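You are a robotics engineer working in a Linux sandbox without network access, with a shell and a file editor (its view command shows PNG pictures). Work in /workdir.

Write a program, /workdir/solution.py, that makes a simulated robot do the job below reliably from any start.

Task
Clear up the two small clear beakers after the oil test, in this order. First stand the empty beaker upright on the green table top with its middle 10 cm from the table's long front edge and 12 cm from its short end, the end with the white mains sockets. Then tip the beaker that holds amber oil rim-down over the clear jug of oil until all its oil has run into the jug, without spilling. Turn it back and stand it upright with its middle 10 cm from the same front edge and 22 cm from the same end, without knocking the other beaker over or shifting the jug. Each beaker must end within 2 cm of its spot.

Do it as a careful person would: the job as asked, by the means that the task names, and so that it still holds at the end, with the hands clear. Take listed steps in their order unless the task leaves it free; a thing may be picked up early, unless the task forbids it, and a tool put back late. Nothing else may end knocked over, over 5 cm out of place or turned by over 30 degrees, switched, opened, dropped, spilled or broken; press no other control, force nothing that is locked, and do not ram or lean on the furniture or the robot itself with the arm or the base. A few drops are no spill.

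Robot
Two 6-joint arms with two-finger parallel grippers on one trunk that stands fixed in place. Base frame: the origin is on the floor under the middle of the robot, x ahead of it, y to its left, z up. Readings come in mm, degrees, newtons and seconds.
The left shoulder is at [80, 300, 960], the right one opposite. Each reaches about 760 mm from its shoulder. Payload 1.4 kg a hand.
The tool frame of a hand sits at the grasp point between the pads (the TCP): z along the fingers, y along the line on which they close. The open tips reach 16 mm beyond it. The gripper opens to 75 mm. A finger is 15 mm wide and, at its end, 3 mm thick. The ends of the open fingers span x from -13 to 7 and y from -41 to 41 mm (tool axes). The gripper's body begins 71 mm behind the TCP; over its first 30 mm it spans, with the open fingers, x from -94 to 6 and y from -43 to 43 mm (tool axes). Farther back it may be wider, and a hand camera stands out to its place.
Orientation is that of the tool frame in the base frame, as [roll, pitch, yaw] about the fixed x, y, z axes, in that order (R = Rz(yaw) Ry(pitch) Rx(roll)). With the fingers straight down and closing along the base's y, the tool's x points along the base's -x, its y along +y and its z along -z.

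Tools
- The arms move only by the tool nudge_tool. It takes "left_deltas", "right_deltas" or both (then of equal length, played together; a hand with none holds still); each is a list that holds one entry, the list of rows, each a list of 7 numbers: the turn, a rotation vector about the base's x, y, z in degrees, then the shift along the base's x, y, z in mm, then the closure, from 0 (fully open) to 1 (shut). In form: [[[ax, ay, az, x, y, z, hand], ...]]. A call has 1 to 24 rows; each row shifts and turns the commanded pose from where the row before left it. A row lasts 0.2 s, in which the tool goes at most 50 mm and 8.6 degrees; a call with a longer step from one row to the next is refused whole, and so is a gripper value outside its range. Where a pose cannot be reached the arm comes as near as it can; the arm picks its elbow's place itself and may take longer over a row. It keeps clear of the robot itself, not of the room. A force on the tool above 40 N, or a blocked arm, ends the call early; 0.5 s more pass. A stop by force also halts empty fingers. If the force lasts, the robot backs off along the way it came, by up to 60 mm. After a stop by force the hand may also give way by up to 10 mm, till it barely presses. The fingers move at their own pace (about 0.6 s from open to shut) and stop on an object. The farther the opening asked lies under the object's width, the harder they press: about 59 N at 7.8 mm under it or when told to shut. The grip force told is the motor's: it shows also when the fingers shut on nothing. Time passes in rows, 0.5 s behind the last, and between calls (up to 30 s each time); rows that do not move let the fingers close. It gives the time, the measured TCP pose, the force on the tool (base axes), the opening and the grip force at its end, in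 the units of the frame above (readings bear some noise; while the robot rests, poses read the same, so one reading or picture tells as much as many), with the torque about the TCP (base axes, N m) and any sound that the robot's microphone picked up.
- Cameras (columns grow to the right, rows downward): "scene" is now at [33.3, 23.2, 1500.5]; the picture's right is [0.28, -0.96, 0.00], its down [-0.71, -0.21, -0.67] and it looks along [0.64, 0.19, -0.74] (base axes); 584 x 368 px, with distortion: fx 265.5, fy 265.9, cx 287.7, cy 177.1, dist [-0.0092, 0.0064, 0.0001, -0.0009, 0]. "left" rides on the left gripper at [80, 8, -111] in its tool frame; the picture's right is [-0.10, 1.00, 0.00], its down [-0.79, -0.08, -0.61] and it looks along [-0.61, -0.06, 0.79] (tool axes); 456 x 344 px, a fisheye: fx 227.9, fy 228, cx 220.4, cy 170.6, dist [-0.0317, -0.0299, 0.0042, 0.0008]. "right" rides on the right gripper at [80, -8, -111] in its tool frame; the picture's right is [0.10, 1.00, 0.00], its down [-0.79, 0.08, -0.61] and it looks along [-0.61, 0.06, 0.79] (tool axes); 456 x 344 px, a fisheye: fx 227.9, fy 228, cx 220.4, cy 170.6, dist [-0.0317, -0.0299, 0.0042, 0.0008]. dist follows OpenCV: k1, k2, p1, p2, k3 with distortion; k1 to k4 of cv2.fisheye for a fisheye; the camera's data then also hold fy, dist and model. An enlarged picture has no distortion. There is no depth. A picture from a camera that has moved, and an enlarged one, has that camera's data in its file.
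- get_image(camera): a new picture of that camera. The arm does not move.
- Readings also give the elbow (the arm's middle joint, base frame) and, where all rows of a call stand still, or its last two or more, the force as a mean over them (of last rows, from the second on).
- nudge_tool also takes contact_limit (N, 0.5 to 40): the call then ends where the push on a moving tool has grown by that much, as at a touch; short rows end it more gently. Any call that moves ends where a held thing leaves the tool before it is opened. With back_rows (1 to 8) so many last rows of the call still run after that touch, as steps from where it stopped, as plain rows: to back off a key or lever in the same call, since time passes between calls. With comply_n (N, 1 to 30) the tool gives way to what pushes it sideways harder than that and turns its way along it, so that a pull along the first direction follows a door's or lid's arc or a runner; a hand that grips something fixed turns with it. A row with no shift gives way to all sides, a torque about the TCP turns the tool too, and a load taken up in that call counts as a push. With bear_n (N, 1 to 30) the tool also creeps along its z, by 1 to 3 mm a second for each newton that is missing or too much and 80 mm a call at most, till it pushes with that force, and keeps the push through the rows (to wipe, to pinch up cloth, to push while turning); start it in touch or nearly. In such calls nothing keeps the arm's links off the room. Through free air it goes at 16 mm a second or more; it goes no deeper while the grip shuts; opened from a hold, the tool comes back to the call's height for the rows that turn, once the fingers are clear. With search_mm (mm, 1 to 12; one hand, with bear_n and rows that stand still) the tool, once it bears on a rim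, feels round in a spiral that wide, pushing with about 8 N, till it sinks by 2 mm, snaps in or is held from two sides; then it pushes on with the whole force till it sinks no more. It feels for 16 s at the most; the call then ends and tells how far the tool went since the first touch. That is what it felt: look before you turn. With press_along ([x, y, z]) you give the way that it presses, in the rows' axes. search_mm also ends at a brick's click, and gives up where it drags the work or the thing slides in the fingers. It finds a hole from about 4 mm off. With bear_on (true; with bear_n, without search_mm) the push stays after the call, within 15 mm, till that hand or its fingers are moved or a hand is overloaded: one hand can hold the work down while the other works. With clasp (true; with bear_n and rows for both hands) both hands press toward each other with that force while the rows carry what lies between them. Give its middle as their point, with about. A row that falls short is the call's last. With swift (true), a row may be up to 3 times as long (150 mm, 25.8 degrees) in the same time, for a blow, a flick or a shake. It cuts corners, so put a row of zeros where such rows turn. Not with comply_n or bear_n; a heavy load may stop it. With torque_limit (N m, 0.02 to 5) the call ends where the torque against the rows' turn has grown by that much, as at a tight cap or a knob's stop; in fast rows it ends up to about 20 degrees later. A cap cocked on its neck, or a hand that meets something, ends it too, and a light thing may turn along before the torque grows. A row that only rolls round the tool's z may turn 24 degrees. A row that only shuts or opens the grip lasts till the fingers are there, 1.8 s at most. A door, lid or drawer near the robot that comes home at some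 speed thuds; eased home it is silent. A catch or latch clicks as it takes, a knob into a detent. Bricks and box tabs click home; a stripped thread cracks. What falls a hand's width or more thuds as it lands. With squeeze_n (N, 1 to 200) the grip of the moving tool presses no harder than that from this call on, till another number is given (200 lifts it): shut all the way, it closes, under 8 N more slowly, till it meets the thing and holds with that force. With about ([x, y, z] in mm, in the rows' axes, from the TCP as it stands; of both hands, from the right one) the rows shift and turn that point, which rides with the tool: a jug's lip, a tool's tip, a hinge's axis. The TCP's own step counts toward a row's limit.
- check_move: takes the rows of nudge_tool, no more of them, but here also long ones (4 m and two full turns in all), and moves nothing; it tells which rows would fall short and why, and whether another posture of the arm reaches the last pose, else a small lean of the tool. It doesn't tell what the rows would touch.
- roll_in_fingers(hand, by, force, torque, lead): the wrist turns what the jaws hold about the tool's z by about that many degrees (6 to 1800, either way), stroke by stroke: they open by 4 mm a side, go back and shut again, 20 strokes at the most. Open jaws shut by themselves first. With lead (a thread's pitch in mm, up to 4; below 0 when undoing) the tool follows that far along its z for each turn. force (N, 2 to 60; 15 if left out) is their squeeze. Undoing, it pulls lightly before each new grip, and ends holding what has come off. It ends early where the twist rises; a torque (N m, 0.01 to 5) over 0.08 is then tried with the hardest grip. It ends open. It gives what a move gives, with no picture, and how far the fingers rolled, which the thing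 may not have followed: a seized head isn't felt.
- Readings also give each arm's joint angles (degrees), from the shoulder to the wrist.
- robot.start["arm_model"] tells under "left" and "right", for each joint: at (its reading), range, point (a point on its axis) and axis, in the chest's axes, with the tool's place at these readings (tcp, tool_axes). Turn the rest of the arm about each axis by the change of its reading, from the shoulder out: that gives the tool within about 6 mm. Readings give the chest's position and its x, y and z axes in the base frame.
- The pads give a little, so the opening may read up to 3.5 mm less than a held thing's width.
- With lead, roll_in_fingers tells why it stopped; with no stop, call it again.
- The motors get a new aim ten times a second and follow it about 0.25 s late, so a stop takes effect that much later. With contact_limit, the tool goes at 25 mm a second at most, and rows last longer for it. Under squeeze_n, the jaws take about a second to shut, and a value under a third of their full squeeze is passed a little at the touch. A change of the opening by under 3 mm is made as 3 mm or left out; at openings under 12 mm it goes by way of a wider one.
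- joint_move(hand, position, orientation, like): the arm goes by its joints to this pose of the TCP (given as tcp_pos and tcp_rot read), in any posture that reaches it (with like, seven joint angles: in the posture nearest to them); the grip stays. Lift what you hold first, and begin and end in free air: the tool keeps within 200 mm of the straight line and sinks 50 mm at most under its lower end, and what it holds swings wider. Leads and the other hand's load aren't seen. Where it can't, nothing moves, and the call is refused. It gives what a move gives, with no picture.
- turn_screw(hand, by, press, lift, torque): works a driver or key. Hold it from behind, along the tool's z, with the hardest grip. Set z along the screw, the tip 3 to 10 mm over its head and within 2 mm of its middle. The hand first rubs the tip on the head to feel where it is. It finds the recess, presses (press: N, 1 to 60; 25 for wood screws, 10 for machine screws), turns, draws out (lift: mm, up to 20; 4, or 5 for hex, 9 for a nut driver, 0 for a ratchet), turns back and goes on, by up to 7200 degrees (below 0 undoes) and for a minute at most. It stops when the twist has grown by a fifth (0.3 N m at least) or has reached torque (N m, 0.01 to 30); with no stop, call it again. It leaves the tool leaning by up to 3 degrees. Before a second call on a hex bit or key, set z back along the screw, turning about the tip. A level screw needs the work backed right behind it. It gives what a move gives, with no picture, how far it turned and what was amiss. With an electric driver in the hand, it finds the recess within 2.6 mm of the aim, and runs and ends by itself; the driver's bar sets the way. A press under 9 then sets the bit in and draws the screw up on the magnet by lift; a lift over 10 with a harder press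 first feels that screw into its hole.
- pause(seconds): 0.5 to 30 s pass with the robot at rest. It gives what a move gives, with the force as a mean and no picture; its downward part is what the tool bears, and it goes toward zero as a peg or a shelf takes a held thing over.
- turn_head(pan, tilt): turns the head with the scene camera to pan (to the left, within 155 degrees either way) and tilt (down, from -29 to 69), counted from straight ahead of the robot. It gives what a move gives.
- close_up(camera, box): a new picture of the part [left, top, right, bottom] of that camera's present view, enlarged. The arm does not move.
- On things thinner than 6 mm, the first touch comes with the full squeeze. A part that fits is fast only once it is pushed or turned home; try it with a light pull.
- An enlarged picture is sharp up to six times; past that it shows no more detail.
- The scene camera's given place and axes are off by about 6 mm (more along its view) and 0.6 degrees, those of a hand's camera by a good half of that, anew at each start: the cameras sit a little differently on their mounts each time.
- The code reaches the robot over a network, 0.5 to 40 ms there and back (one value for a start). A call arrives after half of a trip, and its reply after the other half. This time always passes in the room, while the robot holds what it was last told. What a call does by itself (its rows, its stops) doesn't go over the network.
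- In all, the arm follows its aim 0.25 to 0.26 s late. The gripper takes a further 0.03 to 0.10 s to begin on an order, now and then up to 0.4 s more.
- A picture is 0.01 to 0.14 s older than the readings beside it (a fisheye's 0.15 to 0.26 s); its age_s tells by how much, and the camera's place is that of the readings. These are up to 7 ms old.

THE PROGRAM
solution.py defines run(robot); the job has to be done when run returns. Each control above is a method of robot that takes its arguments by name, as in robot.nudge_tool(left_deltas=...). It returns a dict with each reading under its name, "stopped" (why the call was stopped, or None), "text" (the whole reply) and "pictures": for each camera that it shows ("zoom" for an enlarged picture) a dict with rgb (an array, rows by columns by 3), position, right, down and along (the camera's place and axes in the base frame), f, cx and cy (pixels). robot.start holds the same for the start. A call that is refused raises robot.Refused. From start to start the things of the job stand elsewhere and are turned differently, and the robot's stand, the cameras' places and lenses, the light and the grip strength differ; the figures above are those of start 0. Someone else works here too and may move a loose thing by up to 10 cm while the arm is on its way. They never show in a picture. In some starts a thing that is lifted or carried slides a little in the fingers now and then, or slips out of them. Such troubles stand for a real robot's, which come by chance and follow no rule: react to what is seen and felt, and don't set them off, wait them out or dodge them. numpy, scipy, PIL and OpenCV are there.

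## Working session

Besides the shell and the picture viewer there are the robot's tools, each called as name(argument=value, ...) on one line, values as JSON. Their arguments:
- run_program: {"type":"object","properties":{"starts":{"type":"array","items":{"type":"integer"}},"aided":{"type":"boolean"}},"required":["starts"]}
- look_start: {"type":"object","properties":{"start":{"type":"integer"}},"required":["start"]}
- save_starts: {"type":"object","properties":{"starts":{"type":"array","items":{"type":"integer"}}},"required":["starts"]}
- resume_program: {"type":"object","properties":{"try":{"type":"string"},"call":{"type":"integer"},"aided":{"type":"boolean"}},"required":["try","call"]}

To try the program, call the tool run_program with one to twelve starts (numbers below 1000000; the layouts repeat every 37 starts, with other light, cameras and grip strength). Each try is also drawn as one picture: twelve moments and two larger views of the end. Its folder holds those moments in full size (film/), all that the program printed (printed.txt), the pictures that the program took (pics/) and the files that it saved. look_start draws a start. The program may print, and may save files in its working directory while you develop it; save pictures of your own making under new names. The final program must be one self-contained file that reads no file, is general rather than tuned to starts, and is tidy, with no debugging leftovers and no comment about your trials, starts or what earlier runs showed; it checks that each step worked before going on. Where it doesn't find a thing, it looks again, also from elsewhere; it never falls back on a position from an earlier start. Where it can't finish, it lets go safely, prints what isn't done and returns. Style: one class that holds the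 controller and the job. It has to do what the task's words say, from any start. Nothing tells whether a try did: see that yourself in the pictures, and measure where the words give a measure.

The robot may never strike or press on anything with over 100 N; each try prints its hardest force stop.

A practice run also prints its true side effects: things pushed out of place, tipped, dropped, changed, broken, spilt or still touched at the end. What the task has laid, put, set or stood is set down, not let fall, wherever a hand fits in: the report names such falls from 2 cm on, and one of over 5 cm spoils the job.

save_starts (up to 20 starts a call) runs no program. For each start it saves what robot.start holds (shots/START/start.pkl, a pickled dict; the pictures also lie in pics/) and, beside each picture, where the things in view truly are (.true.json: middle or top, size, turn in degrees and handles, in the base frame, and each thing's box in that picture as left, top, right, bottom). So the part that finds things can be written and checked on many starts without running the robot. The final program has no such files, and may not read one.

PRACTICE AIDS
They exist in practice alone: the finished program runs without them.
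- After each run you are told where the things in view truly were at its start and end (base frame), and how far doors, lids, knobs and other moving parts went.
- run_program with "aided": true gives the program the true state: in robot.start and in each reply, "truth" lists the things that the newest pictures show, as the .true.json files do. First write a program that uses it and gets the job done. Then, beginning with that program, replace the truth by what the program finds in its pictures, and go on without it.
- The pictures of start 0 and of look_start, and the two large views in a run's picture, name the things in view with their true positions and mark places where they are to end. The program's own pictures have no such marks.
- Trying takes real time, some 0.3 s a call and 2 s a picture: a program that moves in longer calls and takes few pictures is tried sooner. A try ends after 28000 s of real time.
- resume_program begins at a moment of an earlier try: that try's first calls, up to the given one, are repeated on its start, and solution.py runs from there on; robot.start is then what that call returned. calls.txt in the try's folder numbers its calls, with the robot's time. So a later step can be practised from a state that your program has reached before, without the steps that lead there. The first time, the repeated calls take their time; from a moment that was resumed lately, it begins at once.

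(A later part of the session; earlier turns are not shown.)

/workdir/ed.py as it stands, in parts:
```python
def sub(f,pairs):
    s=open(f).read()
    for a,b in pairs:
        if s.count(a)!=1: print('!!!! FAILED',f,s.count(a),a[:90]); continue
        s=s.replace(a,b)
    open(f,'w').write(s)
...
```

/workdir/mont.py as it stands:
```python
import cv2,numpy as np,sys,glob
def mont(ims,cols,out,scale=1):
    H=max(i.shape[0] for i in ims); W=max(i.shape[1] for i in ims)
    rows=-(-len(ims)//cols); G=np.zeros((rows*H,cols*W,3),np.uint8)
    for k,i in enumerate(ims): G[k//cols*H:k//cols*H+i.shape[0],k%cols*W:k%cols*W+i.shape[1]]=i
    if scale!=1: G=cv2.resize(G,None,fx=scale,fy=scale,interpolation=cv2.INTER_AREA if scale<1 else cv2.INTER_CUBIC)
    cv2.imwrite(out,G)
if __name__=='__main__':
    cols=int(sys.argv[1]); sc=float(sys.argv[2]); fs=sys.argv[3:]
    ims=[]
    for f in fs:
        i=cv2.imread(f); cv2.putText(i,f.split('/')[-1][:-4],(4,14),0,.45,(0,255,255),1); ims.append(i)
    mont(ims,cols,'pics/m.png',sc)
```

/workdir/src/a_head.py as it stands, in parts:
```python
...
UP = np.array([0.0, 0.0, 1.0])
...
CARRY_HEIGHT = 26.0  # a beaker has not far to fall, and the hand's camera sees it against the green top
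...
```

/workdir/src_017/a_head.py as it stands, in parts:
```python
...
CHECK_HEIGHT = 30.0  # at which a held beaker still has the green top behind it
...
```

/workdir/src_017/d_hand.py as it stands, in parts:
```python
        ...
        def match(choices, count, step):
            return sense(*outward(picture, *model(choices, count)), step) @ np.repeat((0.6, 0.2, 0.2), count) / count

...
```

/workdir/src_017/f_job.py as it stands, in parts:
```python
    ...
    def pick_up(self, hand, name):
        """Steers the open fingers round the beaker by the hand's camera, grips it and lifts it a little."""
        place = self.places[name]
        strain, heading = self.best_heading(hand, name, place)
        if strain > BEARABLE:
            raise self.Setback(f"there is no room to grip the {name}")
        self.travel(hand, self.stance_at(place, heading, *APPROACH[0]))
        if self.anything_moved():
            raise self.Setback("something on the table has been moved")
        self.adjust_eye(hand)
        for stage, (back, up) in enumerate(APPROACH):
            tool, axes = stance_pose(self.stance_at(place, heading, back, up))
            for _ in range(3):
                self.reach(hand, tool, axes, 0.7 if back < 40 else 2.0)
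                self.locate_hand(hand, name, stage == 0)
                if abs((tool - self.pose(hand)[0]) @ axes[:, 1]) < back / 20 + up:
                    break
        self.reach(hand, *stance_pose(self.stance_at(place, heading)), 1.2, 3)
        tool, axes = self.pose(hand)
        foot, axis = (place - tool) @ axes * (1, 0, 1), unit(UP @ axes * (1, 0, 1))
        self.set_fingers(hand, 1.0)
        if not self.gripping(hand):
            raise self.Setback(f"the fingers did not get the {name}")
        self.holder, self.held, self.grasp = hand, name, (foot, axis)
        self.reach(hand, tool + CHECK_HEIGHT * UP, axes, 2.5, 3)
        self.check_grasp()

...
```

View /workdir/runs/017_start90/film.png

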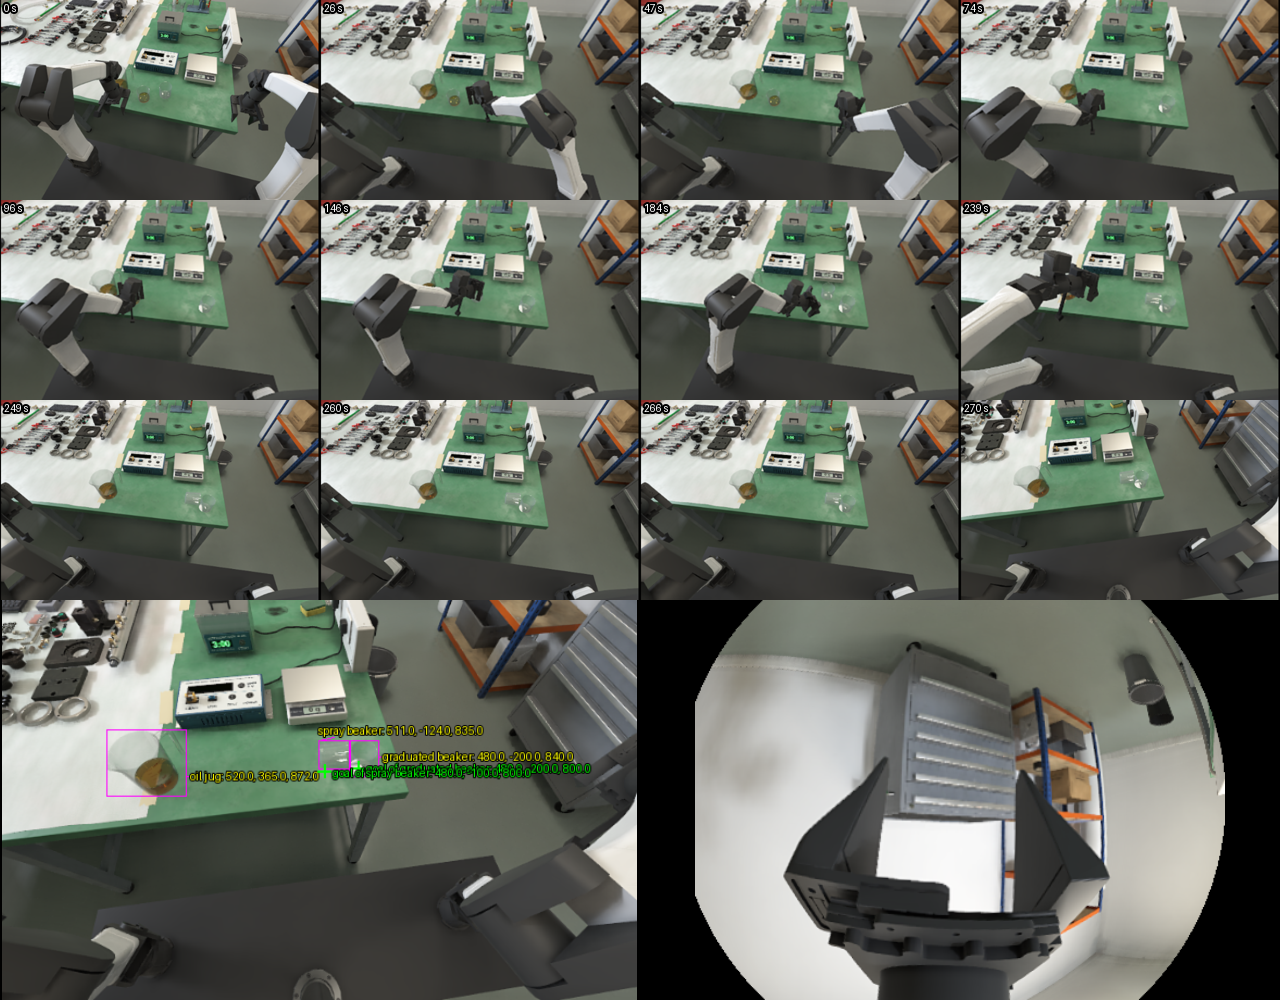

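```bash
cd /workdir && cat > t25.py <<'E'
import glob,re,numpy as np
for f in sorted(glob.glob('runs/01[1-9]_*/dev.txt')+glob.glob('runs/02*/dev.txt')):
    L=open(f).read().split('\n'); out=[]; prev=None; z=''
    for i,l in enumerate(L):
        if re.match(r'\s*> pick_up',l): prev=None; nm=l.split()[3][0]; out.append('|'+nm)
        if re.match(r'\s*> pour$',l): out.append('P')
        m=re.match(r'\s*< check_grasp (\w+) \(\[(.*?)\],\[(.*?)\]\)',l)
        if m:
            foot=np.array(eval(m[2])); ax=np.array(eval(m[3])); up=-foot@ax/np.linalg.norm(ax)
            tl=np.degrees(np.arctan2(-ax[2],-ax[0]))-30
            out.append(f'{up:.0f}'+(f'/{tl:.0f}d' if abs(tl)>7 else '')+('' if m[1]=='True' else '?'))
        if 'left the tool' in l and '!!' in l: out.append('OUT')
    print(f.split('/')[1],' '.join(out))
E
python3 t25.py
```

```text
011_start37 |e |e |e |e |e |e |e |e |e |e |e |e |e |e
011_start44 |e 45? 45? 46? |o 46? P 47? 47?
011_start45 |e 46? 46? 46? |o 46? P 46? 46? |o 46? 46? 46?
011_start50 |e 48? 48? 48? |e |e |e |e 45? 45? 45? |o 46? P 46? 45?
011_start56 |e 45? 45? 45? |o 46? P 43/8d? 42/9d?
011_start62 |e 45? 45? 45? |o |o 47? P 43? 44/8d?
011_start67 |e 44? 43? 43? |o 43? P 44? 44?
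011_start71 |e 44? 45? 45? |o 38? P 39/8d? 40? |o 44? 44? 45?
012_start37 
012_start40 
012_start44 
012_start50 
012_start62 
012_start69 
013_start37 |e 52? 52? 52? |o |o 54? P 54? 54? |o 53? 53? 52?
013_start40 |e |e 54? 54? 52? |o |o 52? P 52? 52? 52? 52? 52?
013_start44 |e |e |e 53? 53? 53? |o 56? P 57? 57?
013_start50 |e 55? 55? 55? |o 53? P 53? 53?
013_start62 |e 52? 52? 52? |o |o 61? P 61? 44/-12d? |e 53? 60? 60?
013_start69 |e 54? 55? 56? |o 52? P 54? 53?
014_start40 |e 57 56 57 |o 50 P 50 50? 47
014_start62 |e |e 61 61? 59 |o 81 P 82 82 |o 51 P 53 54 54 |o 51 50 53
014_start78 |e 52 53 55 |o 84 P 85 85 |o 53 P 48/9d 48/9d? 44/11d
014_start83 |e |e 51 54 54 |o 52 P 52 46 48
014_start84 |e |e |e 53 53? 54 |o 52 P 53 52 49/9d
014_start85 |e 53 55 54 |o 52 P 48 48? 49
014_start88 |e 55 58 59 |o 53 P 53 52 52 |o 53 52 51
014_start90 |e |e 55 55 54 |o 52 P OUT
014_start91 |e 65/9d 65 64/11d |o 65 P 65 65? 58/14d
014_start94 |e |e |e 53? 53 52 |o 73/19d P OUT P |o 51 P 49 52 53
017_start100 
017_start101 |e 51 51? 51? |o 52 P 52 52? 54
017_start102 |e 52 52? 49 |e 51 53 49 |o 52 P 80/8d 74/9d 71/11d |o 54 P 52 52? 53
017_start62 |e 53 53? 53? |o |o |o |o |o |o
017_start90 |e 52 52? 49 |o 66 P 65 64/13d 65/11d |o |o 54 OUT
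017_start94 |e 52 52 51 |o 51 P 49 49? 49 |o 53 52 51
017_start95 |e 52 52? 51 |o 52 P 51 51? 50 |o 52 52 52 |e |e 53 53 52
017_start96 |e |e 52 52? 52 |o 53 P 53 53? 42
017_start97 |e 53 53? 54 |o 54? P 54 OUT |o 52 51 52
017_start98 |e 62/10d 62/11d 61/11d |o 54 P 50 50? 51
019_start100 |e 51 52 52 |o 49 P 50 50? 53
019_start103 |e 53 54 53 |o 54 P 54 54 55
019_start105 |e 57 56 57 |o 52 P 55 52 52
019_start107 |e 53 53 53 |o 49 P 47/9d 49 49/8d
019_start108 |e |e 49 50 50 |o |o |o |o |o
019_start109 |e 52 53 52 |o 53 P 55 53 54
019_start110 |e 53 53 53 |o 52 P 51 52 52
019_start62 |e |e 62 60 61 |e 52? 50 49 |e |e 53 52 53 |o |o 52 P 49 50 50
019_start90 |e 53 54 54 |o 51 P 81/9d 81/11d 83/9d |o 50 P 73 72/9d 74 |o 50 P 51 50/7d 51
019_start95 |e 51 49 49 |o 49 P 49 49? 50
020_start108 |e 52 53 53 |o 51 P 50 52 52 |o 51 52 52
020_start111 |e 53 54 54 |o |o 53 P 51 53 53
020_start112 |e |e 54 54 54 |o 50 P 50? 74/11d 75/8d
020_start113 |e 54 58 57 |o 55 P 54 55 52
020_start114 |e 54 52 53 |o 51 P 49 49? 50
020_start115 |e 52 51 51 |o 51 P 51? 89 89 |o |o 53 53 53
020_start116 |e 53 52 53 |o 54 P 53 56 56
020_start117 |e 49 48 49 |o 51 P 50 51 51
020_start118 |e 55 55 57 |o 54 P 55 55 56
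020_start119 |e 56 56 56 |e 52 52 52 |o 51 P 50 50 50
020_start120 |e 54 54 54 |o 54 P 52 45 46
020_start121 |e 51 53 53 |o 53 P 53 54 55
021_start122 |e 50 52 52 |o 53 54 P 54 54
021_start123 |e 51 52 53 |o 50 50 P 51 51
021_start124 |e 56 55 56 |o 53 52 P 53 52
021_start125 |e |e 53 54 54? |o 54 54 P 56 56
021_start126 |e 51 52 53 |o 52 52 P 53 53
021_start127 |e 55 55 55 |o 70 68 P 70 70
021_start128 |e 53 53 54 |o 52 52 P 52 52
021_start129 |e 52 52 52 |o 51 52 P 45/8d 46
021_start130 |e 51 51 51 |o 52 51 P 51 50
021_start131 |e 52 51 52 |o 50 50 P 50? 50
021_start132 |e |e 52 52 52 |o 66 64 P 65 65
021_start133 |e |e |e 51? 60 60 |o 50 49 P 46 48/8d
```

```bash
cd /workdir && cp -r src src_022 && cp solution.py sol_022.py && grep -n "CARRY_HEIGHT" src/*.py && grep -n "HEIGHT\b.*=" src_017/a_*.py && cat ed.py lg.sh f.sh 2>/dev/null | head -60; ls -la runs/022_start1022/calls.txt runs/022_start1033/calls.txt runs/021_start122/calls.txt
```

```text
src/a_head.py:36:CARRY_HEIGHT = 26.0  # a beaker has not far to fall, and the hand's camera sees it against the green top
src/e_plan.py:85:        floors = [TABLE_HEIGHT + GRIP_HEIGHT + lift for lift in (CARRY_HEIGHT, 125) if loaded] + [OVER_ALL[loaded]]
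src/f_job.py:42:        self.reach(hand, tool + CARRY_HEIGHT * UP, axes, 2.5, 3)
src/f_job.py:144:            self.travel(hand, self.stance_at(place, heading, up=CARRY_HEIGHT))
src/f_job.py:147:        for height in (CARRY_HEIGHT - 4, 10):
17:TABLE_HEIGHT = 800.0
21:INSTRUMENT_HEIGHT = 90.0
32:GRIP_HEIGHT = 53.0
35:CARRY_HEIGHT = 45.0
36:CHECK_HEIGHT = 30.0  # at which a held beaker still has the green top behind it
def sub(f,pairs):
    s=open(f).read()
    for a,b in pairs:
        if s.count(a)!=1: print('!!!! FAILED',f,s.count(a),a[:90]); continue
        s=s.replace(a,b)
    open(f,'w').write(s)
def between(f,a,b,new):
    s=open(f).read(); i=s.index(a); k=s.index(b,i) if b else len(s); open(f,'w').write(s[:i]+new+s[k:])
#!/bin/sh
# usage: lg.sh run from-pattern count
grep -v -e vessels -e exact_corner -e '> route' -e '> adjust' -e '> locate' -e '> anyth' -e '> check_gr' -e '> find_h' runs/$1*/dev.txt | sed 's/^ *//; s/\.0\b//g; s/, /,/g' | cut -c1-${W:-210}
#!/bin/sh
./lg.sh $1 | sed 's/ z\[800,880\] t0//g; s/ z\[800,945\] t0//; s/ corner.*//; s/ op / /; s/ F \[.*\]//' | cut -c1-${2:-150}
-rw-r--r-- 1 agent agent 2392 Jan  1  1970 runs/021_start122/calls.txt
-rw-r--r-- 1 agent agent 2389 Jan  1  1970 runs/022_start1022/calls.txt
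-rw-r--r-- 1 agent agent 5003 Jan  1  1970 runs/022_start1033/calls.txt
```

```bash
cd /workdir && python3 - <<'E'
from ed import sub
sub('src/a_head.py',[("CARRY_HEIGHT = 26.0  # a beaker has not far to fall, and the hand's camera sees it against the green top",
"CARRY_HEIGHT = 45.0  # a beaker that has slid down to its rim still clears the table\nCHECK_HEIGHT = 26.0  # the hand's camera sees a held beaker against the green top")])
sub('src/f_job.py',[("tool + CARRY_HEIGHT * UP, axes, 2.5","tool + CHECK_HEIGHT * UP, axes, 2.5"),("(CARRY_HEIGHT - 4, 10)","(CHECK_HEIGHT - 4, 10)")])
E
./mk.sh
```

```text
1098 solution.py
```

run_program(starts=[90,94,97,134,135,136,137,138,139,140,141,142], aided=true)

```text
start 90: the program ran to its end; ended at 181 s after 127 calls; force stops 0; side effects: none; picture: runs/023_start90/film.png
truly, at the start (base frame, mm): graduated beaker middle [527.0, 93.0, 840.0], turned -70.0 degrees; green table top top [500.0, 50.0, 800.0], turned -90.0 degrees; spray beaker middle [470.0, 208.0, 840.0], turned -90.0 degrees; oil jug middle [520.0, 365.0, 872.0], turned -45.0 degrees; tare key middle [688.0, -146.0, 842.0], slid to -0.0 (shut 0.0, open 2.0); parts scale middle [772.0, -100.0, 829.0], turned -90.0 degrees; socket latch button middle [750.0, 285.0, 883.0], slid to -0.0 (shut 0.0, open 4.0)
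truly, at the end (base frame, mm): graduated beaker middle [484.0, -194.0, 840.0], turned -107.0 degrees; green table top top [500.0, 50.0, 800.0], turned -90.0 degrees; spray beaker middle [473.0, -94.0, 840.0], turned 170.0 degrees; oil jug middle [520.0, 365.0, 872.0], turned -45.0 degrees
truly, parts that move: tare key slides from 0 (shut) to 2 (open) mm: -0 at the start, -0 to -0 on the way, -0 at the end; socket latch button slides from 0 (shut) to 4 (open) mm: -0 at the start, -0 to -0 on the way, -0 at the end; power key slides from 0 (shut) to 2 (open) mm: -0 at the start, -0 to -0 on the way, -0 at the end; test key slides from 0 (shut) to 2 (open) mm: -0 at the start, -0 to -0 on the way, -0 at the end; ohm key slides from 0 (shut) to 2 (open) mm: -0 at the start, -0 to -0 on the way, -0 at the end
Done: the oil is poured and both beakers stand on their spots.

start 94: the program ran to its end; ended at 170 s after 116 calls; force stops 0; side effects: none; picture: runs/023_start94/film.png
truly, at the start (base frame, mm): graduated beaker middle [480.0, -194.0, 840.0], turned -138.0 degrees; green table top top [450.0, 0.0, 800.0], turned -90.0 degrees; spray beaker middle [396.0, -88.0, 840.0], turned 103.0 degrees; oil jug middle [440.0, 147.0, 872.0], turned -69.0 degrees; tare key middle [638.0, -196.0, 842.0], slid to -0.0 (shut 0.0, open 2.0); socket latch button middle [700.0, 235.0, 883.0], slid to -0.0 (shut 0.0, open 4.0); parts scale middle [722.0, -150.0, 829.0], turned -90.0 degrees; test key middle [708.0, 111.0, 863.0], slid to -0.0 (shut 0.0, open 2.0); power key middle [708.0, 56.0, 863.0], slid to -0.0 (shut 0.0, open 2.0); ohm key middle [757.0, 82.0, 863.0], slid to -0.0 (shut 0.0, open 2.0)
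truly, at the end (base frame, mm): graduated beaker middle [428.0, -249.0, 840.0], turned -179.0 degrees; green table top top [450.0, 0.0, 800.0], turned -90.0 degrees; spray beaker middle [428.0, -154.0, 840.0], turned 87.0 degrees; oil jug middle [440.0, 147.0, 872.0], turned -69.0 degrees
truly, parts that move: tare key slides from 0 (shut) to 2 (open) mm: -0 at the start, -0 to -0 on the way, -0 at the end; socket latch button slides from 0 (shut) to 4 (open) mm: -0 at the start, -0 to -0 on the way, -0 at the end; test key slides from 0 (shut) to 2 (open) mm: -0 at the start, -0 to -0 on the way, -0 at the end; power key slides from 0 (shut) to 2 (open) mm: -0 at the start, -0 to -0 on the way, -0 at the end; ohm key slides from 0 (shut) to 2 (open) mm: -0 at the start, -0 to -0 on the way, -0 at the end
Done: the oil is poured and both beakers stand on their spots.

start 97: the program ran to its end; ended at 169 s after 114 calls; force stops 0; side effects: none; picture: runs/023_start97/film.png
truly, at the start (base frame, mm): graduated beaker middle [506.0, 108.0, 840.0], turned 158.0 degrees; green table top top [500.0, 50.0, 800.0], turned -90.0 degrees; spray beaker middle [484.0, 210.0, 840.0], turned -95.0 degrees; oil jug middle [528.0, 362.0, 872.0], turned -162.0 degrees; tare key middle [688.0, -146.0, 842.0], slid to -0.0 (shut 0.0, open 2.0); parts scale middle [772.0, -100.0, 829.0], turned -90.0 degrees; socket latch button middle [750.0, 285.0, 883.0], slid to -0.0 (shut 0.0, open 4.0)
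truly, at the end (base frame, mm): graduated beaker middle [482.0, -206.0, 840.0], turned 115.0 degrees; green table top top [500.0, 50.0, 800.0], turned -90.0 degrees; spray beaker middle [480.0, -109.0, 840.0], turned -178.0 degrees; oil jug middle [528.0, 362.0, 872.0], turned -162.0 degrees
truly, parts that move: tare key slides from 0 (shut) to 2 (open) mm: -0 at the start, -0 to -0 on the way, -0 at the end; socket latch button slides from 0 (shut) to 4 (open) mm: -0 at the start, -0 to -0 on the way, -0 at the end; power key slides from 0 (shut) to 2 (open) mm: -0 at the start, -0 to -0 on the way, -0 at the end; test key slides from 0 (shut) to 2 (open) mm: -0 at the start, -0 to -0 on the way, -0 at the end; ohm key slides from 0 (shut) to 2 (open) mm: -0 at the start, -0 to -0 on the way, -0 at the end
Done: the oil is poured and both beakers stand on their spots.

start 134: the program ran to its end; ended at 179 s after 119 calls; force stops 0; side effects: none; picture: runs/023_start134/film.png
truly, at the start (base frame, mm): graduated beaker middle [506.0, 108.0, 840.0], turned 158.0 degrees; green table top top [500.0, 50.0, 800.0], turned -90.0 degrees; spray beaker middle [484.0, 210.0, 840.0], turned -95.0 degrees; oil jug middle [528.0, 362.0, 872.0], turned -162.0 degrees; tare key middle [688.0, -146.0, 842.0], slid to -0.0 (shut 0.0, open 2.0); parts scale middle [772.0, -100.0, 829.0], turned -90.0 degrees; socket latch button middle [750.0, 285.0, 883.0], slid to -0.0 (shut 0.0, open 4.0)
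truly, at the end (base frame, mm): graduated beaker middle [474.0, -205.0, 840.0], turned 106.0 degrees; green table top top [500.0, 50.0, 800.0], turned -90.0 degrees; spray beaker middle [478.0, -100.0, 840.0], turned -178.0 degrees; oil jug middle [528.0, 362.0, 872.0], turned -162.0 degrees
truly, parts that move: tare key slides from 0 (shut) to 2 (open) mm: -0 at the start, -0 to -0 on the way, -0 at the end; socket latch button slides from 0 (shut) to 4 (open) mm: -0 at the start, -0 to -0 on the way, -0 at the end; power key slides from 0 (shut) to 2 (open) mm: -0 at the start, -0 to -0 on the way, -0 at the end; test key slides from 0 (shut) to 2 (open) mm: -0 at the start, -0 to -0 on the way, -0 at the end; ohm key slides from 0 (shut) to 2 (open) mm: -0 at the start, -0 to -0 on the way, -0 at the end
Setback: the hand's camera does not show the empty beaker where it should be.
Done: the oil is poured and both beakers stand on their spots.

start 135: the program ran to its end; ended at 184 s after 124 calls; force stops 0; side effects: none; picture: runs/023_start135/film.png
truly, at the start (base frame, mm): graduated beaker middle [590.0, -66.0, 840.0], turned -110.0 degrees; green table top top [600.0, 50.0, 800.0], turned -90.0 degrees; spray beaker middle [570.0, 37.0, 840.0], turned -90.0 degrees; oil jug middle [593.0, 204.0, 872.0], turned 13.0 degrees
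truly, at the end (base frame, mm): graduated beaker middle [585.0, -195.0, 840.0], turned -128.0 degrees; green table top top [600.0, 50.0, 800.0], turned -90.0 degrees; spray beaker middle [581.0, -97.0, 840.0], turned -130.0 degrees; oil jug middle [593.0, 204.0, 872.0], turned 13.0 degrees
truly, parts that move: power key slides from 0 (shut) to 2 (open) mm: -0 at the start, -0 to -0 on the way, -0 at the end; tare key slides from 0 (shut) to 2 (open) mm: -0 at the start, -0 to -0 on the way, -0 at the end; test key slides from 0 (shut) to 2 (open) mm: -0 at the start, -0 to -0 on the way, -0 at the end; ohm key slides from 0 (shut) to 2 (open) mm: -0 at the start, -0 to -0 on the way, -0 at the end; socket latch button slides from 0 (shut) to 4 (open) mm: -0 at the start, -0 to -0 on the way, -0 at the end
Setback: the hand's camera does not show the oil beaker where it should be.
Done: the oil is poured and both beakers stand on their spots.

start 136: the program ran to its end; ended at 94 s after 73 calls; force stops 0; side effects: none; picture: runs/023_start136/film.png
truly, at the start (base frame, mm): graduated beaker middle [500.0, -211.0, 840.0], turned -90.0 degrees; green table top top [450.0, 50.0, 800.0], turned -90.0 degrees; spray beaker middle [445.0, -107.0, 840.0], turned -72.0 degrees; oil jug middle [459.0, 83.0, 872.0], turned -123.0 degrees; tare key middle [638.0, -146.0, 842.0], slid to -0.0 (shut 0.0, open 2.0); socket latch button middle [700.0, 285.0, 883.0], slid to -0.0 (shut 0.0, open 4.0); test key middle [708.0, 161.0, 863.0], slid to -0.0 (shut 0.0, open 2.0); power key middle [708.0, 106.0, 863.0], slid to -0.0 (shut 0.0, open 2.0); parts scale middle [722.0, -100.0, 829.0], turned -90.0 degrees; ohm key middle [757.0, 132.0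, 863.0], slid to -0.0 (shut 0.0, open 2.0)
truly, at the end (base frame, mm): graduated beaker middle [417.0, -201.0, 840.0], turned -76.0 degrees; green table top top [450.0, 50.0, 800.0], turned -90.0 degrees; spray beaker middle [445.0, -107.0, 840.0], turned -72.0 degrees; oil jug middle [459.0, 83.0, 872.0], turned -123.0 degrees
truly, parts that move: tare key slides from 0 (shut) to 2 (open) mm: -0 at the start, -0 to -0 on the way, -0 at the end; socket latch button slides from 0 (shut) to 4 (open) mm: -0 at the start, -0 to -0 on the way, -0 at the end; test key slides from 0 (shut) to 2 (open) mm: -0 at the start, -0 to -0 on the way, -0 at the end; power key slides from 0 (shut) to 2 (open) mm: -0 at the start, -0 to -0 on the way, -0 at the end; ohm key slides from 0 (shut) to 2 (open) mm: -0 at the start, -0 to -0 on the way, -0 at the end
Setback: the right hand has come down on something.
Setback: the right hand has come down on something.
Setback: the right hand has come down on something.
Setback: the right hand has come down on something.
Setback: the right hand has come down on something.
Setback: the right hand has come down on something.
Not done: the oil beaker is not seen on its spot; the oil is not poured.

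start 137: the program ran to its end; ended at 179 s after 123 calls; force stops 0; side effects: none; picture: runs/023_start137/film.png
truly, at the start (base frame, mm): graduated beaker middle [507.0, -260.0, 840.0], turned 164.0 degrees; green table top top [450.0, 0.0, 800.0], turned -90.0 degrees; spray beaker middle [423.0, -84.0, 840.0], turned -172.0 degrees; oil jug middle [484.0, 129.0, 872.0], turned 50.0 degrees; tare key middle [638.0, -196.0, 842.0], slid to -0.0 (shut 0.0, open 2.0); socket latch button middle [700.0, 235.0, 883.0], slid to -0.0 (shut 0.0, open 4.0); test key middle [708.0, 111.0, 863.0], slid to -0.0 (shut 0.0, open 2.0); parts scale middle [722.0, -150.0, 829.0], turned -90.0 degrees; power key middle [708.0, 56.0, 863.0], slid to -0.0 (shut 0.0, open 2.0); ohm key middle [757.0, 82.0, 863.0], slid to -0.0 (shut 0.0, open 2.0)
truly, at the end (base frame, mm): graduated beaker middle [437.0, -254.0, 840.0], turned 133.0 degrees; green table top top [450.0, 0.0, 800.0], turned -90.0 degrees; spray beaker middle [436.0, -152.0, 840.0], turned 176.0 degrees; oil jug middle [484.0, 129.0, 872.0], turned 50.0 degrees
truly, parts that move: tare key slides from 0 (shut) to 2 (open) mm: -0 at the start, -0 to -0 on the way, -0 at the end; socket latch button slides from 0 (shut) to 4 (open) mm: -0 at the start, -0 to -0 on the way, -0 at the end; test key slides from 0 (shut) to 2 (open) mm: -0 at the start, -0 to -0 on the way, -0 at the end; power key slides from 0 (shut) to 2 (open) mm: -0 at the start, -0 to -0 on the way, -0 at the end; ohm key slides from 0 (shut) to 2 (open) mm: -0 at the start, -0 to -0 on the way, -0 at the end
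Setback: the hand's camera does not show the empty beaker where it should be.
Done: the oil is poured and both beakers stand on their spots.

start 138: the program ran to its end; ended at 224 s after 161 calls; force stops 0; side effects: none; picture: runs/023_start138/film.png
truly, at the start (base frame, mm): graduated beaker middle [558.0, 9.0, 840.0], turned -167.0 degrees; green table top top [500.0, 0.0, 800.0], turned -90.0 degrees; spray beaker middle [463.0, 212.0, 840.0], turned -81.0 degrees; oil jug middle [510.0, 365.0, 872.0], turned -90.0 degrees; tare key middle [688.0, -196.0, 842.0], slid to -0.0 (shut 0.0, open 2.0); parts scale middle [772.0, -150.0, 829.0], turned -90.0 degrees; socket latch button middle [750.0, 235.0, 883.0], slid to -0.0 (shut 0.0, open 4.0)
truly, at the end (base frame, mm): graduated beaker middle [477.0, -251.0, 840.0], turned -168.0 degrees; green table top top [500.0, 0.0, 800.0], turned -90.0 degrees; spray beaker middle [484.0, -159.0, 840.0], turned -177.0 degrees; oil jug middle [510.0, 365.0, 872.0], turned -90.0 degrees
truly, parts that move: tare key slides from 0 (shut) to 2 (open) mm: -0 at the start, -0 to -0 on the way, -0 at the end; socket latch button slides from 0 (shut) to 4 (open) mm: -0 at the start, -0 to -0 on the way, -0 at the end; power key slides from 0 (shut) to 2 (open) mm: -0 at the start, -0 to -0 on the way, -0 at the end; test key slides from 0 (shut) to 2 (open) mm: -0 at the start, -0 to -0 on the way, -0 at the end; ohm key slides from 0 (shut) to 2 (open) mm: -0 at the start, -0 to -0 on the way, -0 at the end
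Done: the oil is poured and both beakers stand on their spots.

start 139: the program ran to its end; ended at 170 s after 116 calls; force stops 0; side effects: none; picture: runs/023_start139/film.png
truly, at the start (base frame, mm): graduated beaker middle [526.0, -90.0, 840.0], turned -166.0 degrees; green table top top [500.0, -50.0, 800.0], turned -90.0 degrees; spray beaker middle [492.0, 27.0, 840.0], turned -107.0 degrees; oil jug middle [507.0, 278.0, 872.0], turned -174.0 degrees; tare key middle [688.0, -246.0, 842.0], slid to -0.0 (shut 0.0, open 2.0); parts scale middle [772.0, -200.0, 829.0], turned -90.0 degrees
truly, at the end (base frame, mm): graduated beaker middle [480.0, -301.0, 840.0], turned 140.0 degrees; green table top top [500.0, -50.0, 800.0], turned -90.0 degrees; spray beaker middle [479.0, -209.0, 840.0], turned -168.0 degrees; oil jug middle [507.0, 278.0, 872.0], turned -174.0 degrees
truly, parts that move: tare key slides from 0 (shut) to 2 (open) mm: -0 at the start, -0 to -0 on the way, -0 at the end; power key slides from 0 (shut) to 2 (open) mm: -0 at the start, -0 to -0 on the way, -0 at the end; test key slides from 0 (shut) to 2 (open) mm: -0 at the start, -0 to -0 on the way, -0 at the end; ohm key slides from 0 (shut) to 2 (open) mm: -0 at the start, -0 to -0 on the way, -0 at the end; socket latch button slides from 0 (shut) to 4 (open) mm: -0 at the start, -0 to -0 on the way, -0 at the end
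Done: the oil is poured and both beakers stand on their spots.

start 140: the program ran to its end; ended at 171 s after 116 calls; force stops 0; side effects: none; picture: runs/023_start140/film.png
truly, at the start (base frame, mm): graduated beaker middle [503.0, -108.0, 840.0], turned -143.0 degrees; green table top top [450.0, 0.0, 800.0], turned -90.0 degrees; spray beaker middle [471.0, 14.0, 840.0], turned -110.0 degrees; oil jug middle [523.0, 202.0, 872.0], turned 144.0 degrees; tare key middle [638.0, -196.0, 842.0], slid to -0.0 (shut 0.0, open 2.0); parts scale middle [722.0, -150.0, 829.0], turned -90.0 degrees; socket latch button middle [700.0, 235.0, 883.0], slid to -0.0 (shut 0.0, open 4.0); test key middle [708.0, 111.0, 863.0], slid to -0.0 (shut 0.0, open 2.0)
truly, at the end (base frame, mm): graduated beaker middle [432.0, -248.0, 840.0], turned 167.0 degrees; green table top top [450.0, 0.0, 800.0], turned -90.0 degrees; spray beaker middle [431.0, -151.0, 840.0], turned 177.0 degrees; oil jug middle [523.0, 202.0, 872.0], turned 144.0 degrees
truly, parts that move: tare key slides from 0 (shut) to 2 (open) mm: -0 at the start, -0 to -0 on the way, -0 at the end; socket latch button slides from 0 (shut) to 4 (open) mm: -0 at the start, -0 to -0 on the way, -0 at the end; test key slides from 0 (shut) to 2 (open) mm: -0 at the start, -0 to -0 on the way, -0 at the end; power key slides from 0 (shut) to 2 (open) mm: -0 at the start, -0 to -0 on the way, -0 at the end; ohm key slides from 0 (shut) to 2 (open) mm: -0 at the start, -0 to -0 on the way, -0 at the end
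Done: the oil is poured and both beakers stand on their spots.

start 141: the program ran to its end; ended at 164 s after 110 calls; force stops 0; side effects: none; picture: runs/023_start141/film.png
truly, at the start (base frame, mm): graduated beaker middle [437.0, -95.0, 840.0], turned -58.0 degrees; green table top top [530.0, 35.0, 800.0], turned -135.0 degrees; spray beaker middle [464.0, 37.0, 840.0], turned -130.0 degrees; oil jug middle [628.0, 133.0, 872.0], turned -170.0 degrees; tare key middle [525.0, -236.0, 842.0], slid to -0.0 (shut 0.0, open 2.0); parts scale middle [616.0, -263.0, 829.0], turned -135.0 degrees; lead tester plug middle [680.0, -536.0, 910.0], turned 135.0 degrees; lead tester cord middle [751.0, -389.0, 812.0]; power key middle [752.0, -107.0, 863.0], slid to -0.0 (shut 0.0, open 2.0); ohm key middle [805.0, -124.0, 863.0], slid to -0.0 (shut 0.0, open 2.0)
truly, at the end (base frame, mm): graduated beaker middle [344.0, -129.0, 840.0], turned -105.0 degrees; green table top top [530.0, 35.0, 800.0], turned -135.0 degrees; spray beaker middle [417.0, -54.0, 840.0], turned 157.0 degrees; oil jug middle [628.0, 133.0, 872.0], turned -170.0 degrees
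truly, parts that move: tare key slides from 0 (shut) to 2 (open) mm: -0 at the start, -0 to -0 on the way, -0 at the end; power key slides from 0 (shut) to 2 (open) mm: -0 at the start, -0 to -0 on the way, -0 at the end; ohm key slides from 0 (shut) to 2 (open) mm: -0 at the start, -0 to -0 on the way, -0 at the end; test key slides from 0 (shut) to 2 (open) mm: -0 at the start, -0 to -0 on the way, -0 at the end; socket latch button slides from 0 (shut) to 4 (open) mm: -0 at the start, -0 to -0 on the way, -0 at the end
Done: the oil is poured and both beakers stand on their spots.

start 142: the program ran to its end; ended at 158 s after 104 calls; force stops 0; side effects: none; picture: runs/023_start142/film.png
truly, at the start (base frame, mm): graduated beaker middle [551.0, -138.0, 840.0], turned -143.0 degrees; green table top top [500.0, 50.0, 800.0], turned -90.0 degrees; spray beaker middle [481.0, 14.0, 840.0], turned 20.0 degrees; oil jug middle [519.0, 251.0, 872.0], turned 95.0 degrees; tare key middle [688.0, -146.0, 842.0], slid to -0.0 (shut 0.0, open 2.0); parts scale middle [772.0, -100.0, 829.0], turned -90.0 degrees; socket latch button middle [750.0, 285.0, 883.0], slid to -0.0 (shut 0.0, open 4.0)
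truly, at the end (base frame, mm): graduated beaker middle [483.0, -199.0, 840.0], turned -167.0 degrees; green table top top [500.0, 50.0, 800.0], turned -90.0 degrees; spray beaker middle [481.0, -104.0, 840.0], turned -44.0 degrees; oil jug middle [519.0, 251.0, 872.0], turned 95.0 degrees
truly, parts that move: tare key slides from 0 (shut) to 2 (open) mm: -0 at the start, -0 to -0 on the way, -0 at the end; socket latch button slides from 0 (shut) to 4 (open) mm: -0 at the start, -0 to -0 on the way, -0 at the end; power key slides from 0 (shut) to 2 (open) mm: -0 at the start, -0 to -0 on the way, -0 at the end; test key slides from 0 (shut) to 2 (open) mm: -0 at the start, -0 to -0 on the way, -0 at the end; ohm key slides from 0 (shut) to 2 (open) mm: -0 at the start, -0 to -0 on the way, -0 at the end
Done: the oil is poured and both beakers stand on their spots.
```

```bash
cd /workdir && ./f.sh 023_start136 190 | tail -75
```

```text
< anything_moved False j[476.7,92.4][419.5,138.1] o[454.1,-111.9][215.2,114.6] e[513.3,-218.3][108.9,173.4]
# 15 right G[427,-199] z[841,922] t1 S[445,-107] O[459,83]
< check_grasp True ([16.7,-0.4,6.9],[-0.84,-0,-0.54]) 0.3s
. r 6 [2.3,2.6,-56.2] -> [432.9,-194,859.2] 69.10 t 40.10
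. r 3 [-5.8,-2.1,-14.9] -> [437.6,-192.9,858] 69.10 t 41.30
. r 2 [0,0,28.5] -> [425,-196.7,861.7] 69.10 t 42.20
RAISE Setback('the right hand has come down on something')
> set_down
< route [440.7,-204.2,898,45.1,37.8] [440.3,-205.7,898,45,33.9] [440.3,-205.7,898,45,33.9] [439.9,-207.1,898,45,30] [439.9,-207.1,898,45,30]
. r 7 [3.5,-0.5,42.5] -> [424.3,-199.9,898.1] 69.10 t 44.70
# 16 scene G[426,-200] z[837,921] t3 S[445,-107] O[459,83]
< anything_moved False j[476.7,92.4][419.5,138.1] o[454.1,-111.9][215.2,114.6] e[513.3,-218.3][108.9,173.4]
# 17 right G[426,-200] z[837,921] t3 S[445,-107] O[459,83]
< check_grasp False ([16.7,-0.4,6.9],[-0.84,-0,-0.54]) 0.3s
. r 6 [2.8,3.8,-53.8] -> [431.7,-195.7,859.2] 68.90 t 47.40
. r 3 [-4.6,-0.4,-14.9] -> [437.6,-192.9,858.2] 68.90 t 48.60
. r 2 [0,0,28.7] -> [424.1,-195.9,861.8] 68.90 t 49.50
RAISE Setback('the right hand has come down on something')
> set_down
< route [439.8,-203.4,898,45.2,38.2] [439.9,-205.3,898,45.1,34.1] [439.9,-205.3,898,45.1,34.1] [439.9,-207.1,898,45,30] [439.9,-207.1,898,45,30]
. r 7 [1.8,-3.4,39.9] -> [423.6,-199.9,897.3] 68.90 t 52.00
# 18 scene G[425,-200] z[837,920] t2 S[445,-107] O[459,83]
< anything_moved False j[476.7,92.4][419.5,138.1] o[454.1,-111.9][215.2,114.6] e[513.3,-218.3][108.9,173.4]
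# 19 right G[425,-200] z[837,920] t2 S[445,-107] O[459,83]
< check_grasp True ([11.3,-0.4,4.7],[-0.81,-0,-0.59]) 0.3s
. r 6 [2.5,2.7,-58.6] -> [433.7,-194.7,858.6] 68.90 t 54.60
. r 3 [-7.6,-2.5,-19.9] -> [440.7,-193,857.2] 68.90 t 55.80
. r 2 [0,0,38.4] -> [420.5,-197.4,862.1] 68.90 t 56.70
RAISE Setback('the right hand has come down on something')
> set_down
< route [436.2,-204.9,898,44.8,39] [436.2,-204.9,898,44.8,39] [436.2,-204.9,898,44.8,39] [439.9,-207.1,898,45,30] [439.9,-207.1,898,45,30]
. r 7 [5,-0.3,40.1] -> [423.6,-200.1,898.1] 68.90 t 59.20
# 20 scene G[425,-200] z[838,921] t2 S[445,-107] O[459,83]
< anything_moved False j[476.7,92.4][419.5,138.1] o[454.1,-111.9][215.2,114.6] e[513.3,-218.3][108.9,173.4]
# 21 right G[425,-200] z[838,921] t2 S[445,-107] O[459,83]
< check_grasp True ([11.9,-0.1,4],[-0.83,-0,-0.55]) 0.3s
. r 6 [3.4,3.4,-59.3] -> [437.4,-194.2,858.3] 68.90 t 61.90
. r 4 [-10.4,-2.5,-19.5] -> [440.9,-193,857.2] 68.90 t 63.20
. r 2 [0,0,37.9] -> [422.5,-196.3,862.2] 68.90 t 64.20
RAISE Setback('the right hand has come down on something')
> set_down
< route [438.2,-203.8,898,45.2,39] [439.1,-205.5,898,45.1,34.5] [439.1,-205.5,898,45.1,34.5] [439.9,-207.1,898,45,30] [439.9,-207.1,898,45,30]
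. r 7 [7.1,-0.8,40.9] -> [423.8,-199.2,897.8] 68.90 t 66.70
# 22 scene G[425,-199] z[837,921] t3 S[445,-107] O[459,83]
< anything_moved False j[476.7,92.4][419.5,138.1] o[454.1,-111.9][215.2,114.6] e[513.3,-218.3][108.9,173.4]
# 23 right G[425,-199] z[837,921] t3 S[445,-107] O[459,83]
< check_grasp True ([14.2,-0.2,3.1],[-0.87,-0,-0.49]) 0.3s
. r 6 [4.6,4.1,-57.7] -> [435.9,-193.9,858.5] 68.90 t 69.30
. r 3 [-7.5,-1.2,-18.4] -> [441.5,-191.4,857.6] 68.90 t 70.40
. r 2 [0,0,35.9] -> [420.6,-195.5,862.3] 68.90 t 71.40
RAISE Setback('the right hand has come down on something')
> set_down
< route [436.3,-203,898,45.1,39.1] [439.9,-207.1,898,45,30] [439.9,-207.1,898,45,30] [439.9,-207.1,898,45,30] [439.9,-207.1,898,45,30]
. r 7 [2.9,-2.8,40.2] -> [425.2,-199.4,899.9] 68.90 t 73.80
# 24 scene G[427,-200] z[840,923] t2 S[445,-107] O[459,83]
< anything_moved False j[476.7,92.4][419.5,138.1] o[454.1,-111.9][215.2,114.6] e[513.3,-218.3][108.9,173.4]
# 25 right G[427,-200] z[840,923] t2 S[445,-107] O[459,83]
< check_grasp True ([12,-0.2,4.9],[-0.82,-0,-0.58]) 0.3s
. r 7 [1.2,2.3,-60.5] -> [434.4,-194.6,858.4] 68.90 t 76.70
. r 3 [-8,-2.5,-19] -> [440.4,-193.2,857.2] 68.90 t 77.80
. r 2 [0,0,36.8] -> [420.3,-197.3,862] 68.90 t 78.70
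RAISE Setback('the right hand has come down on something')
> touch_down right [436,-204.8,812.4]
. r 2 [0,0,-4] -> [420.3,-197.1,861.6] 68.90 t 79.70
. r 2 [0,-0.1,-4] -> [421.2,-197.2,861.2] 68.90 t 80.60
. r 2 [-0.4,-0,-4] -> [424.7,-196.3,860.6] 68.90 t 81.60
. r 2 [-1.8,-0.4,-4] -> [425.7,-195.9,860.3] 68.90 t 82.50
. r 2 [-2.2,-0.6,-4] -> [426.2,-195.7,859.4] 68.90 t 83.50
. r 2 [0,0,15.2] -> [420.1,-197.3,861.3] 68.90 t 84.40
. r 6 [0,0,0] -> [414,-198.4,857.3] 75.00 t 86.30
> park left
> park right
. r 10 [-67.8,-68,60] -> [344,-267.8,909.4] 75.00 t 88.90
< route [359.7,-275.3,1010,44.3,41.1] [359.7,-275.3,1010,44.3,41.1] [359.7,-275.3,1040,44.3,41.1] [200,-560,1040,-60,50] [200,-560,1040,-60,50]
. r 21 [-161,-283.7,129.5] -> [183.9,-548.1,1041.2] 75.00 t 93.80
```

View /workdir/runs/023_start136/film.png

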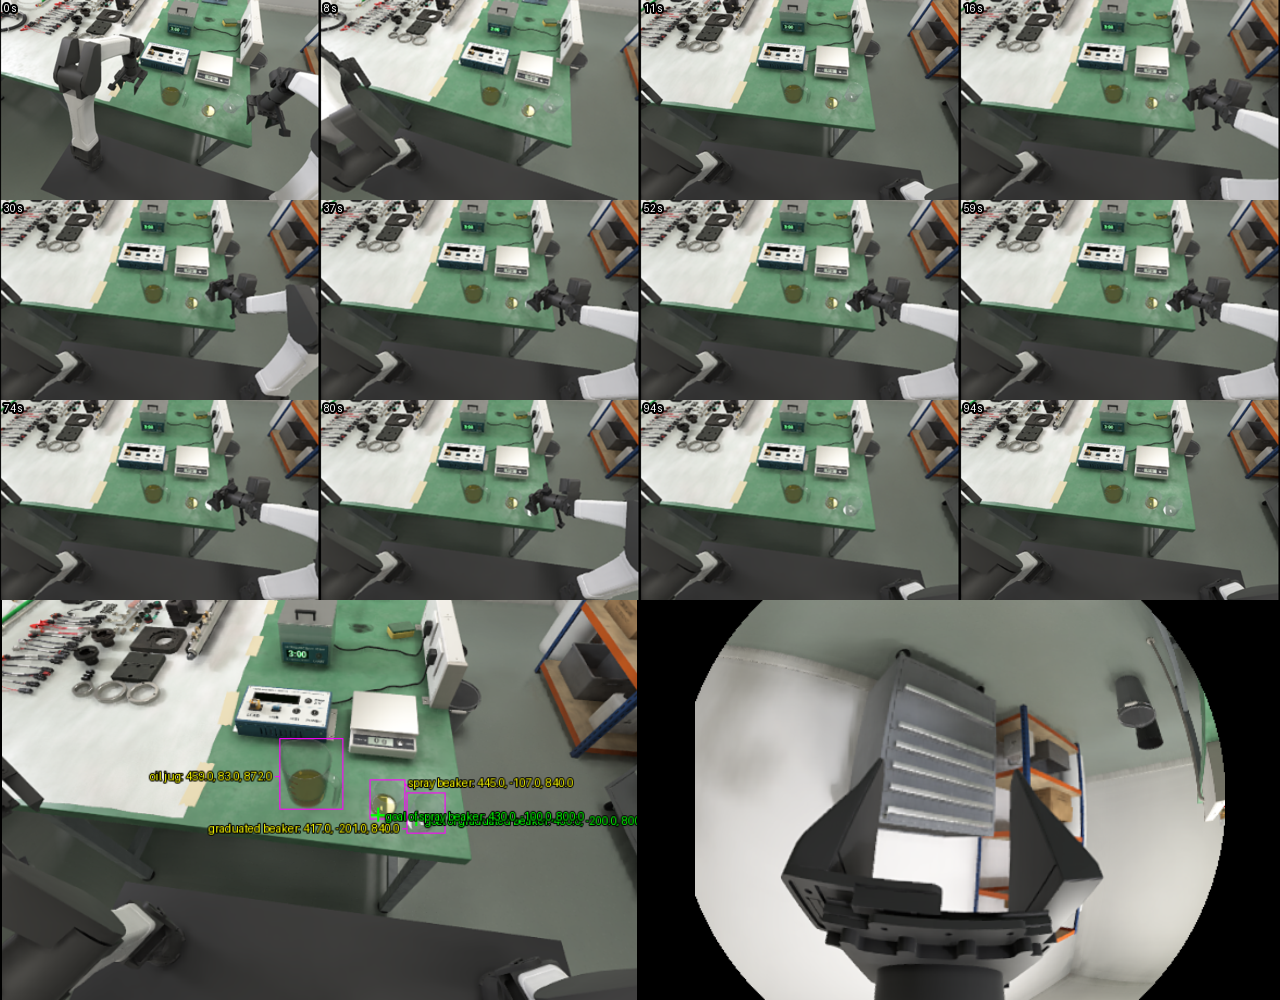

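```bash
cd /workdir && cat rp.py; ls -t t*.py | head -8; grep -ln "check_grasp" t*.py; ./f.sh 023_start136 190 | grep -n "check_grasp\|^# 1[0-5]"
```

```text
import pickle,time,sys,glob
exec(''.join(open(f).read() for f in sorted(glob.glob('/workdir/src/[a-f]_*.py'))))
from mont import mont
from kin import layout
np.set_printoptions(precision=1,suppress=True,linewidth=220)
def load(run):
    f=sorted(glob.glob(f'/workdir/runs/{run}*/log.pkl'))[0]
    return pickle.load(open(f,'rb'))
def pic(e):
    p=dict(e['pic']); p['rgb']=cv2.imdecode(p['rgb'],1); return p
def job(e):
    j=BeakerJob.__new__(BeakerJob); j.__dict__.update(pickle.loads(pickle.dumps(e['me']))); j.state=e['state']; j.eyes=pickle.loads(pickle.dumps(e['eyes']))
    j.oil_left=True; j.pours=1; j.view=None; j.enlarge=lambda *a:pic(e); return j
def tr(e,k): return next((t for t in e['truth'] or [] if t['name'].startswith(k)),None)
def dots(im,px,col,sc=1):
    for x,y in px.reshape(-1,2): cv2.circle(im,(int((x+.5)*sc*16-8),int((y+.5)*sc*16-8)),16,col,-1,cv2.LINE_AA,4)
def handfit(e):
    j=job(e); h=e['cam']
    if 'locate_hand' in e['ctx']:
        P,R=j.pose(h); n=min((EMPTY,OILED),key=lambda n:np.linalg.norm(j.places[n]-P-100*R[:,2]*(P[2]>880)))
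        a=((j.places[n]-P)@R,UP@R,[45. if P[2]>880 else 15.]*3+[2,2])
    else: a=(*j.grasp,(9,.5,20,24,.3))
    return j,h,a,j.sight_beaker(h,*a)
def showhand(es,cols=4,sc=.85):
    ims=[]
    for e in es:
        j,h,a,r=handfit(e); p=j.hand_picture(h,None,0); im=p['rgb'][...,::-1].copy()
        if r: dots(im,project(p,outline(p['position'],r[0],BEAKER,r[1],14)[0]),(0,0,255))
        ims.append(im[::-1,::-1])
    mont(ims,cols,'/workdir/pics/m.png',sc)
t25.py
t24.py
t18.py
t23.py
t22.py
t21.py
t20.py
t19.py
t15.py
t17.py
t25.py
t4.py
t6.py
32:# 10 right G[500,-211] S[445,-107] O[459,83]
36:# 11 right G[500,-211] S[445,-107] O[459,83]
39:# 12 right G[500,-211] S[445,-107] O[459,83]
45:# 13 right G[499,-212] z[824,905] t0 S[445,-107] O[459,83]
46:< check_grasp True ([46.4,-0.3,25.3],[-0.86,-0,-0.5]) 0.4s
50:# 14 scene G[427,-198] z[841,922] t1 S[445,-107] O[459,83]
52:# 15 right G[427,-199] z[841,922] t1 S[445,-107] O[459,83]
53:< check_grasp True ([16.7,-0.4,6.9],[-0.84,-0,-0.54]) 0.3s
64:< check_grasp False ([16.7,-0.4,6.9],[-0.84,-0,-0.54]) 0.3s
75:< check_grasp True ([11.3,-0.4,4.7],[-0.81,-0,-0.59]) 0.3s
86:< check_grasp True ([11.9,-0.1,4],[-0.83,-0,-0.55]) 0.3s
97:< check_grasp True ([14.2,-0.2,3.1],[-0.87,-0,-0.49]) 0.3s
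108:< check_grasp True ([12,-0.2,4.9],[-0.82,-0,-0.58]) 0.3s
```

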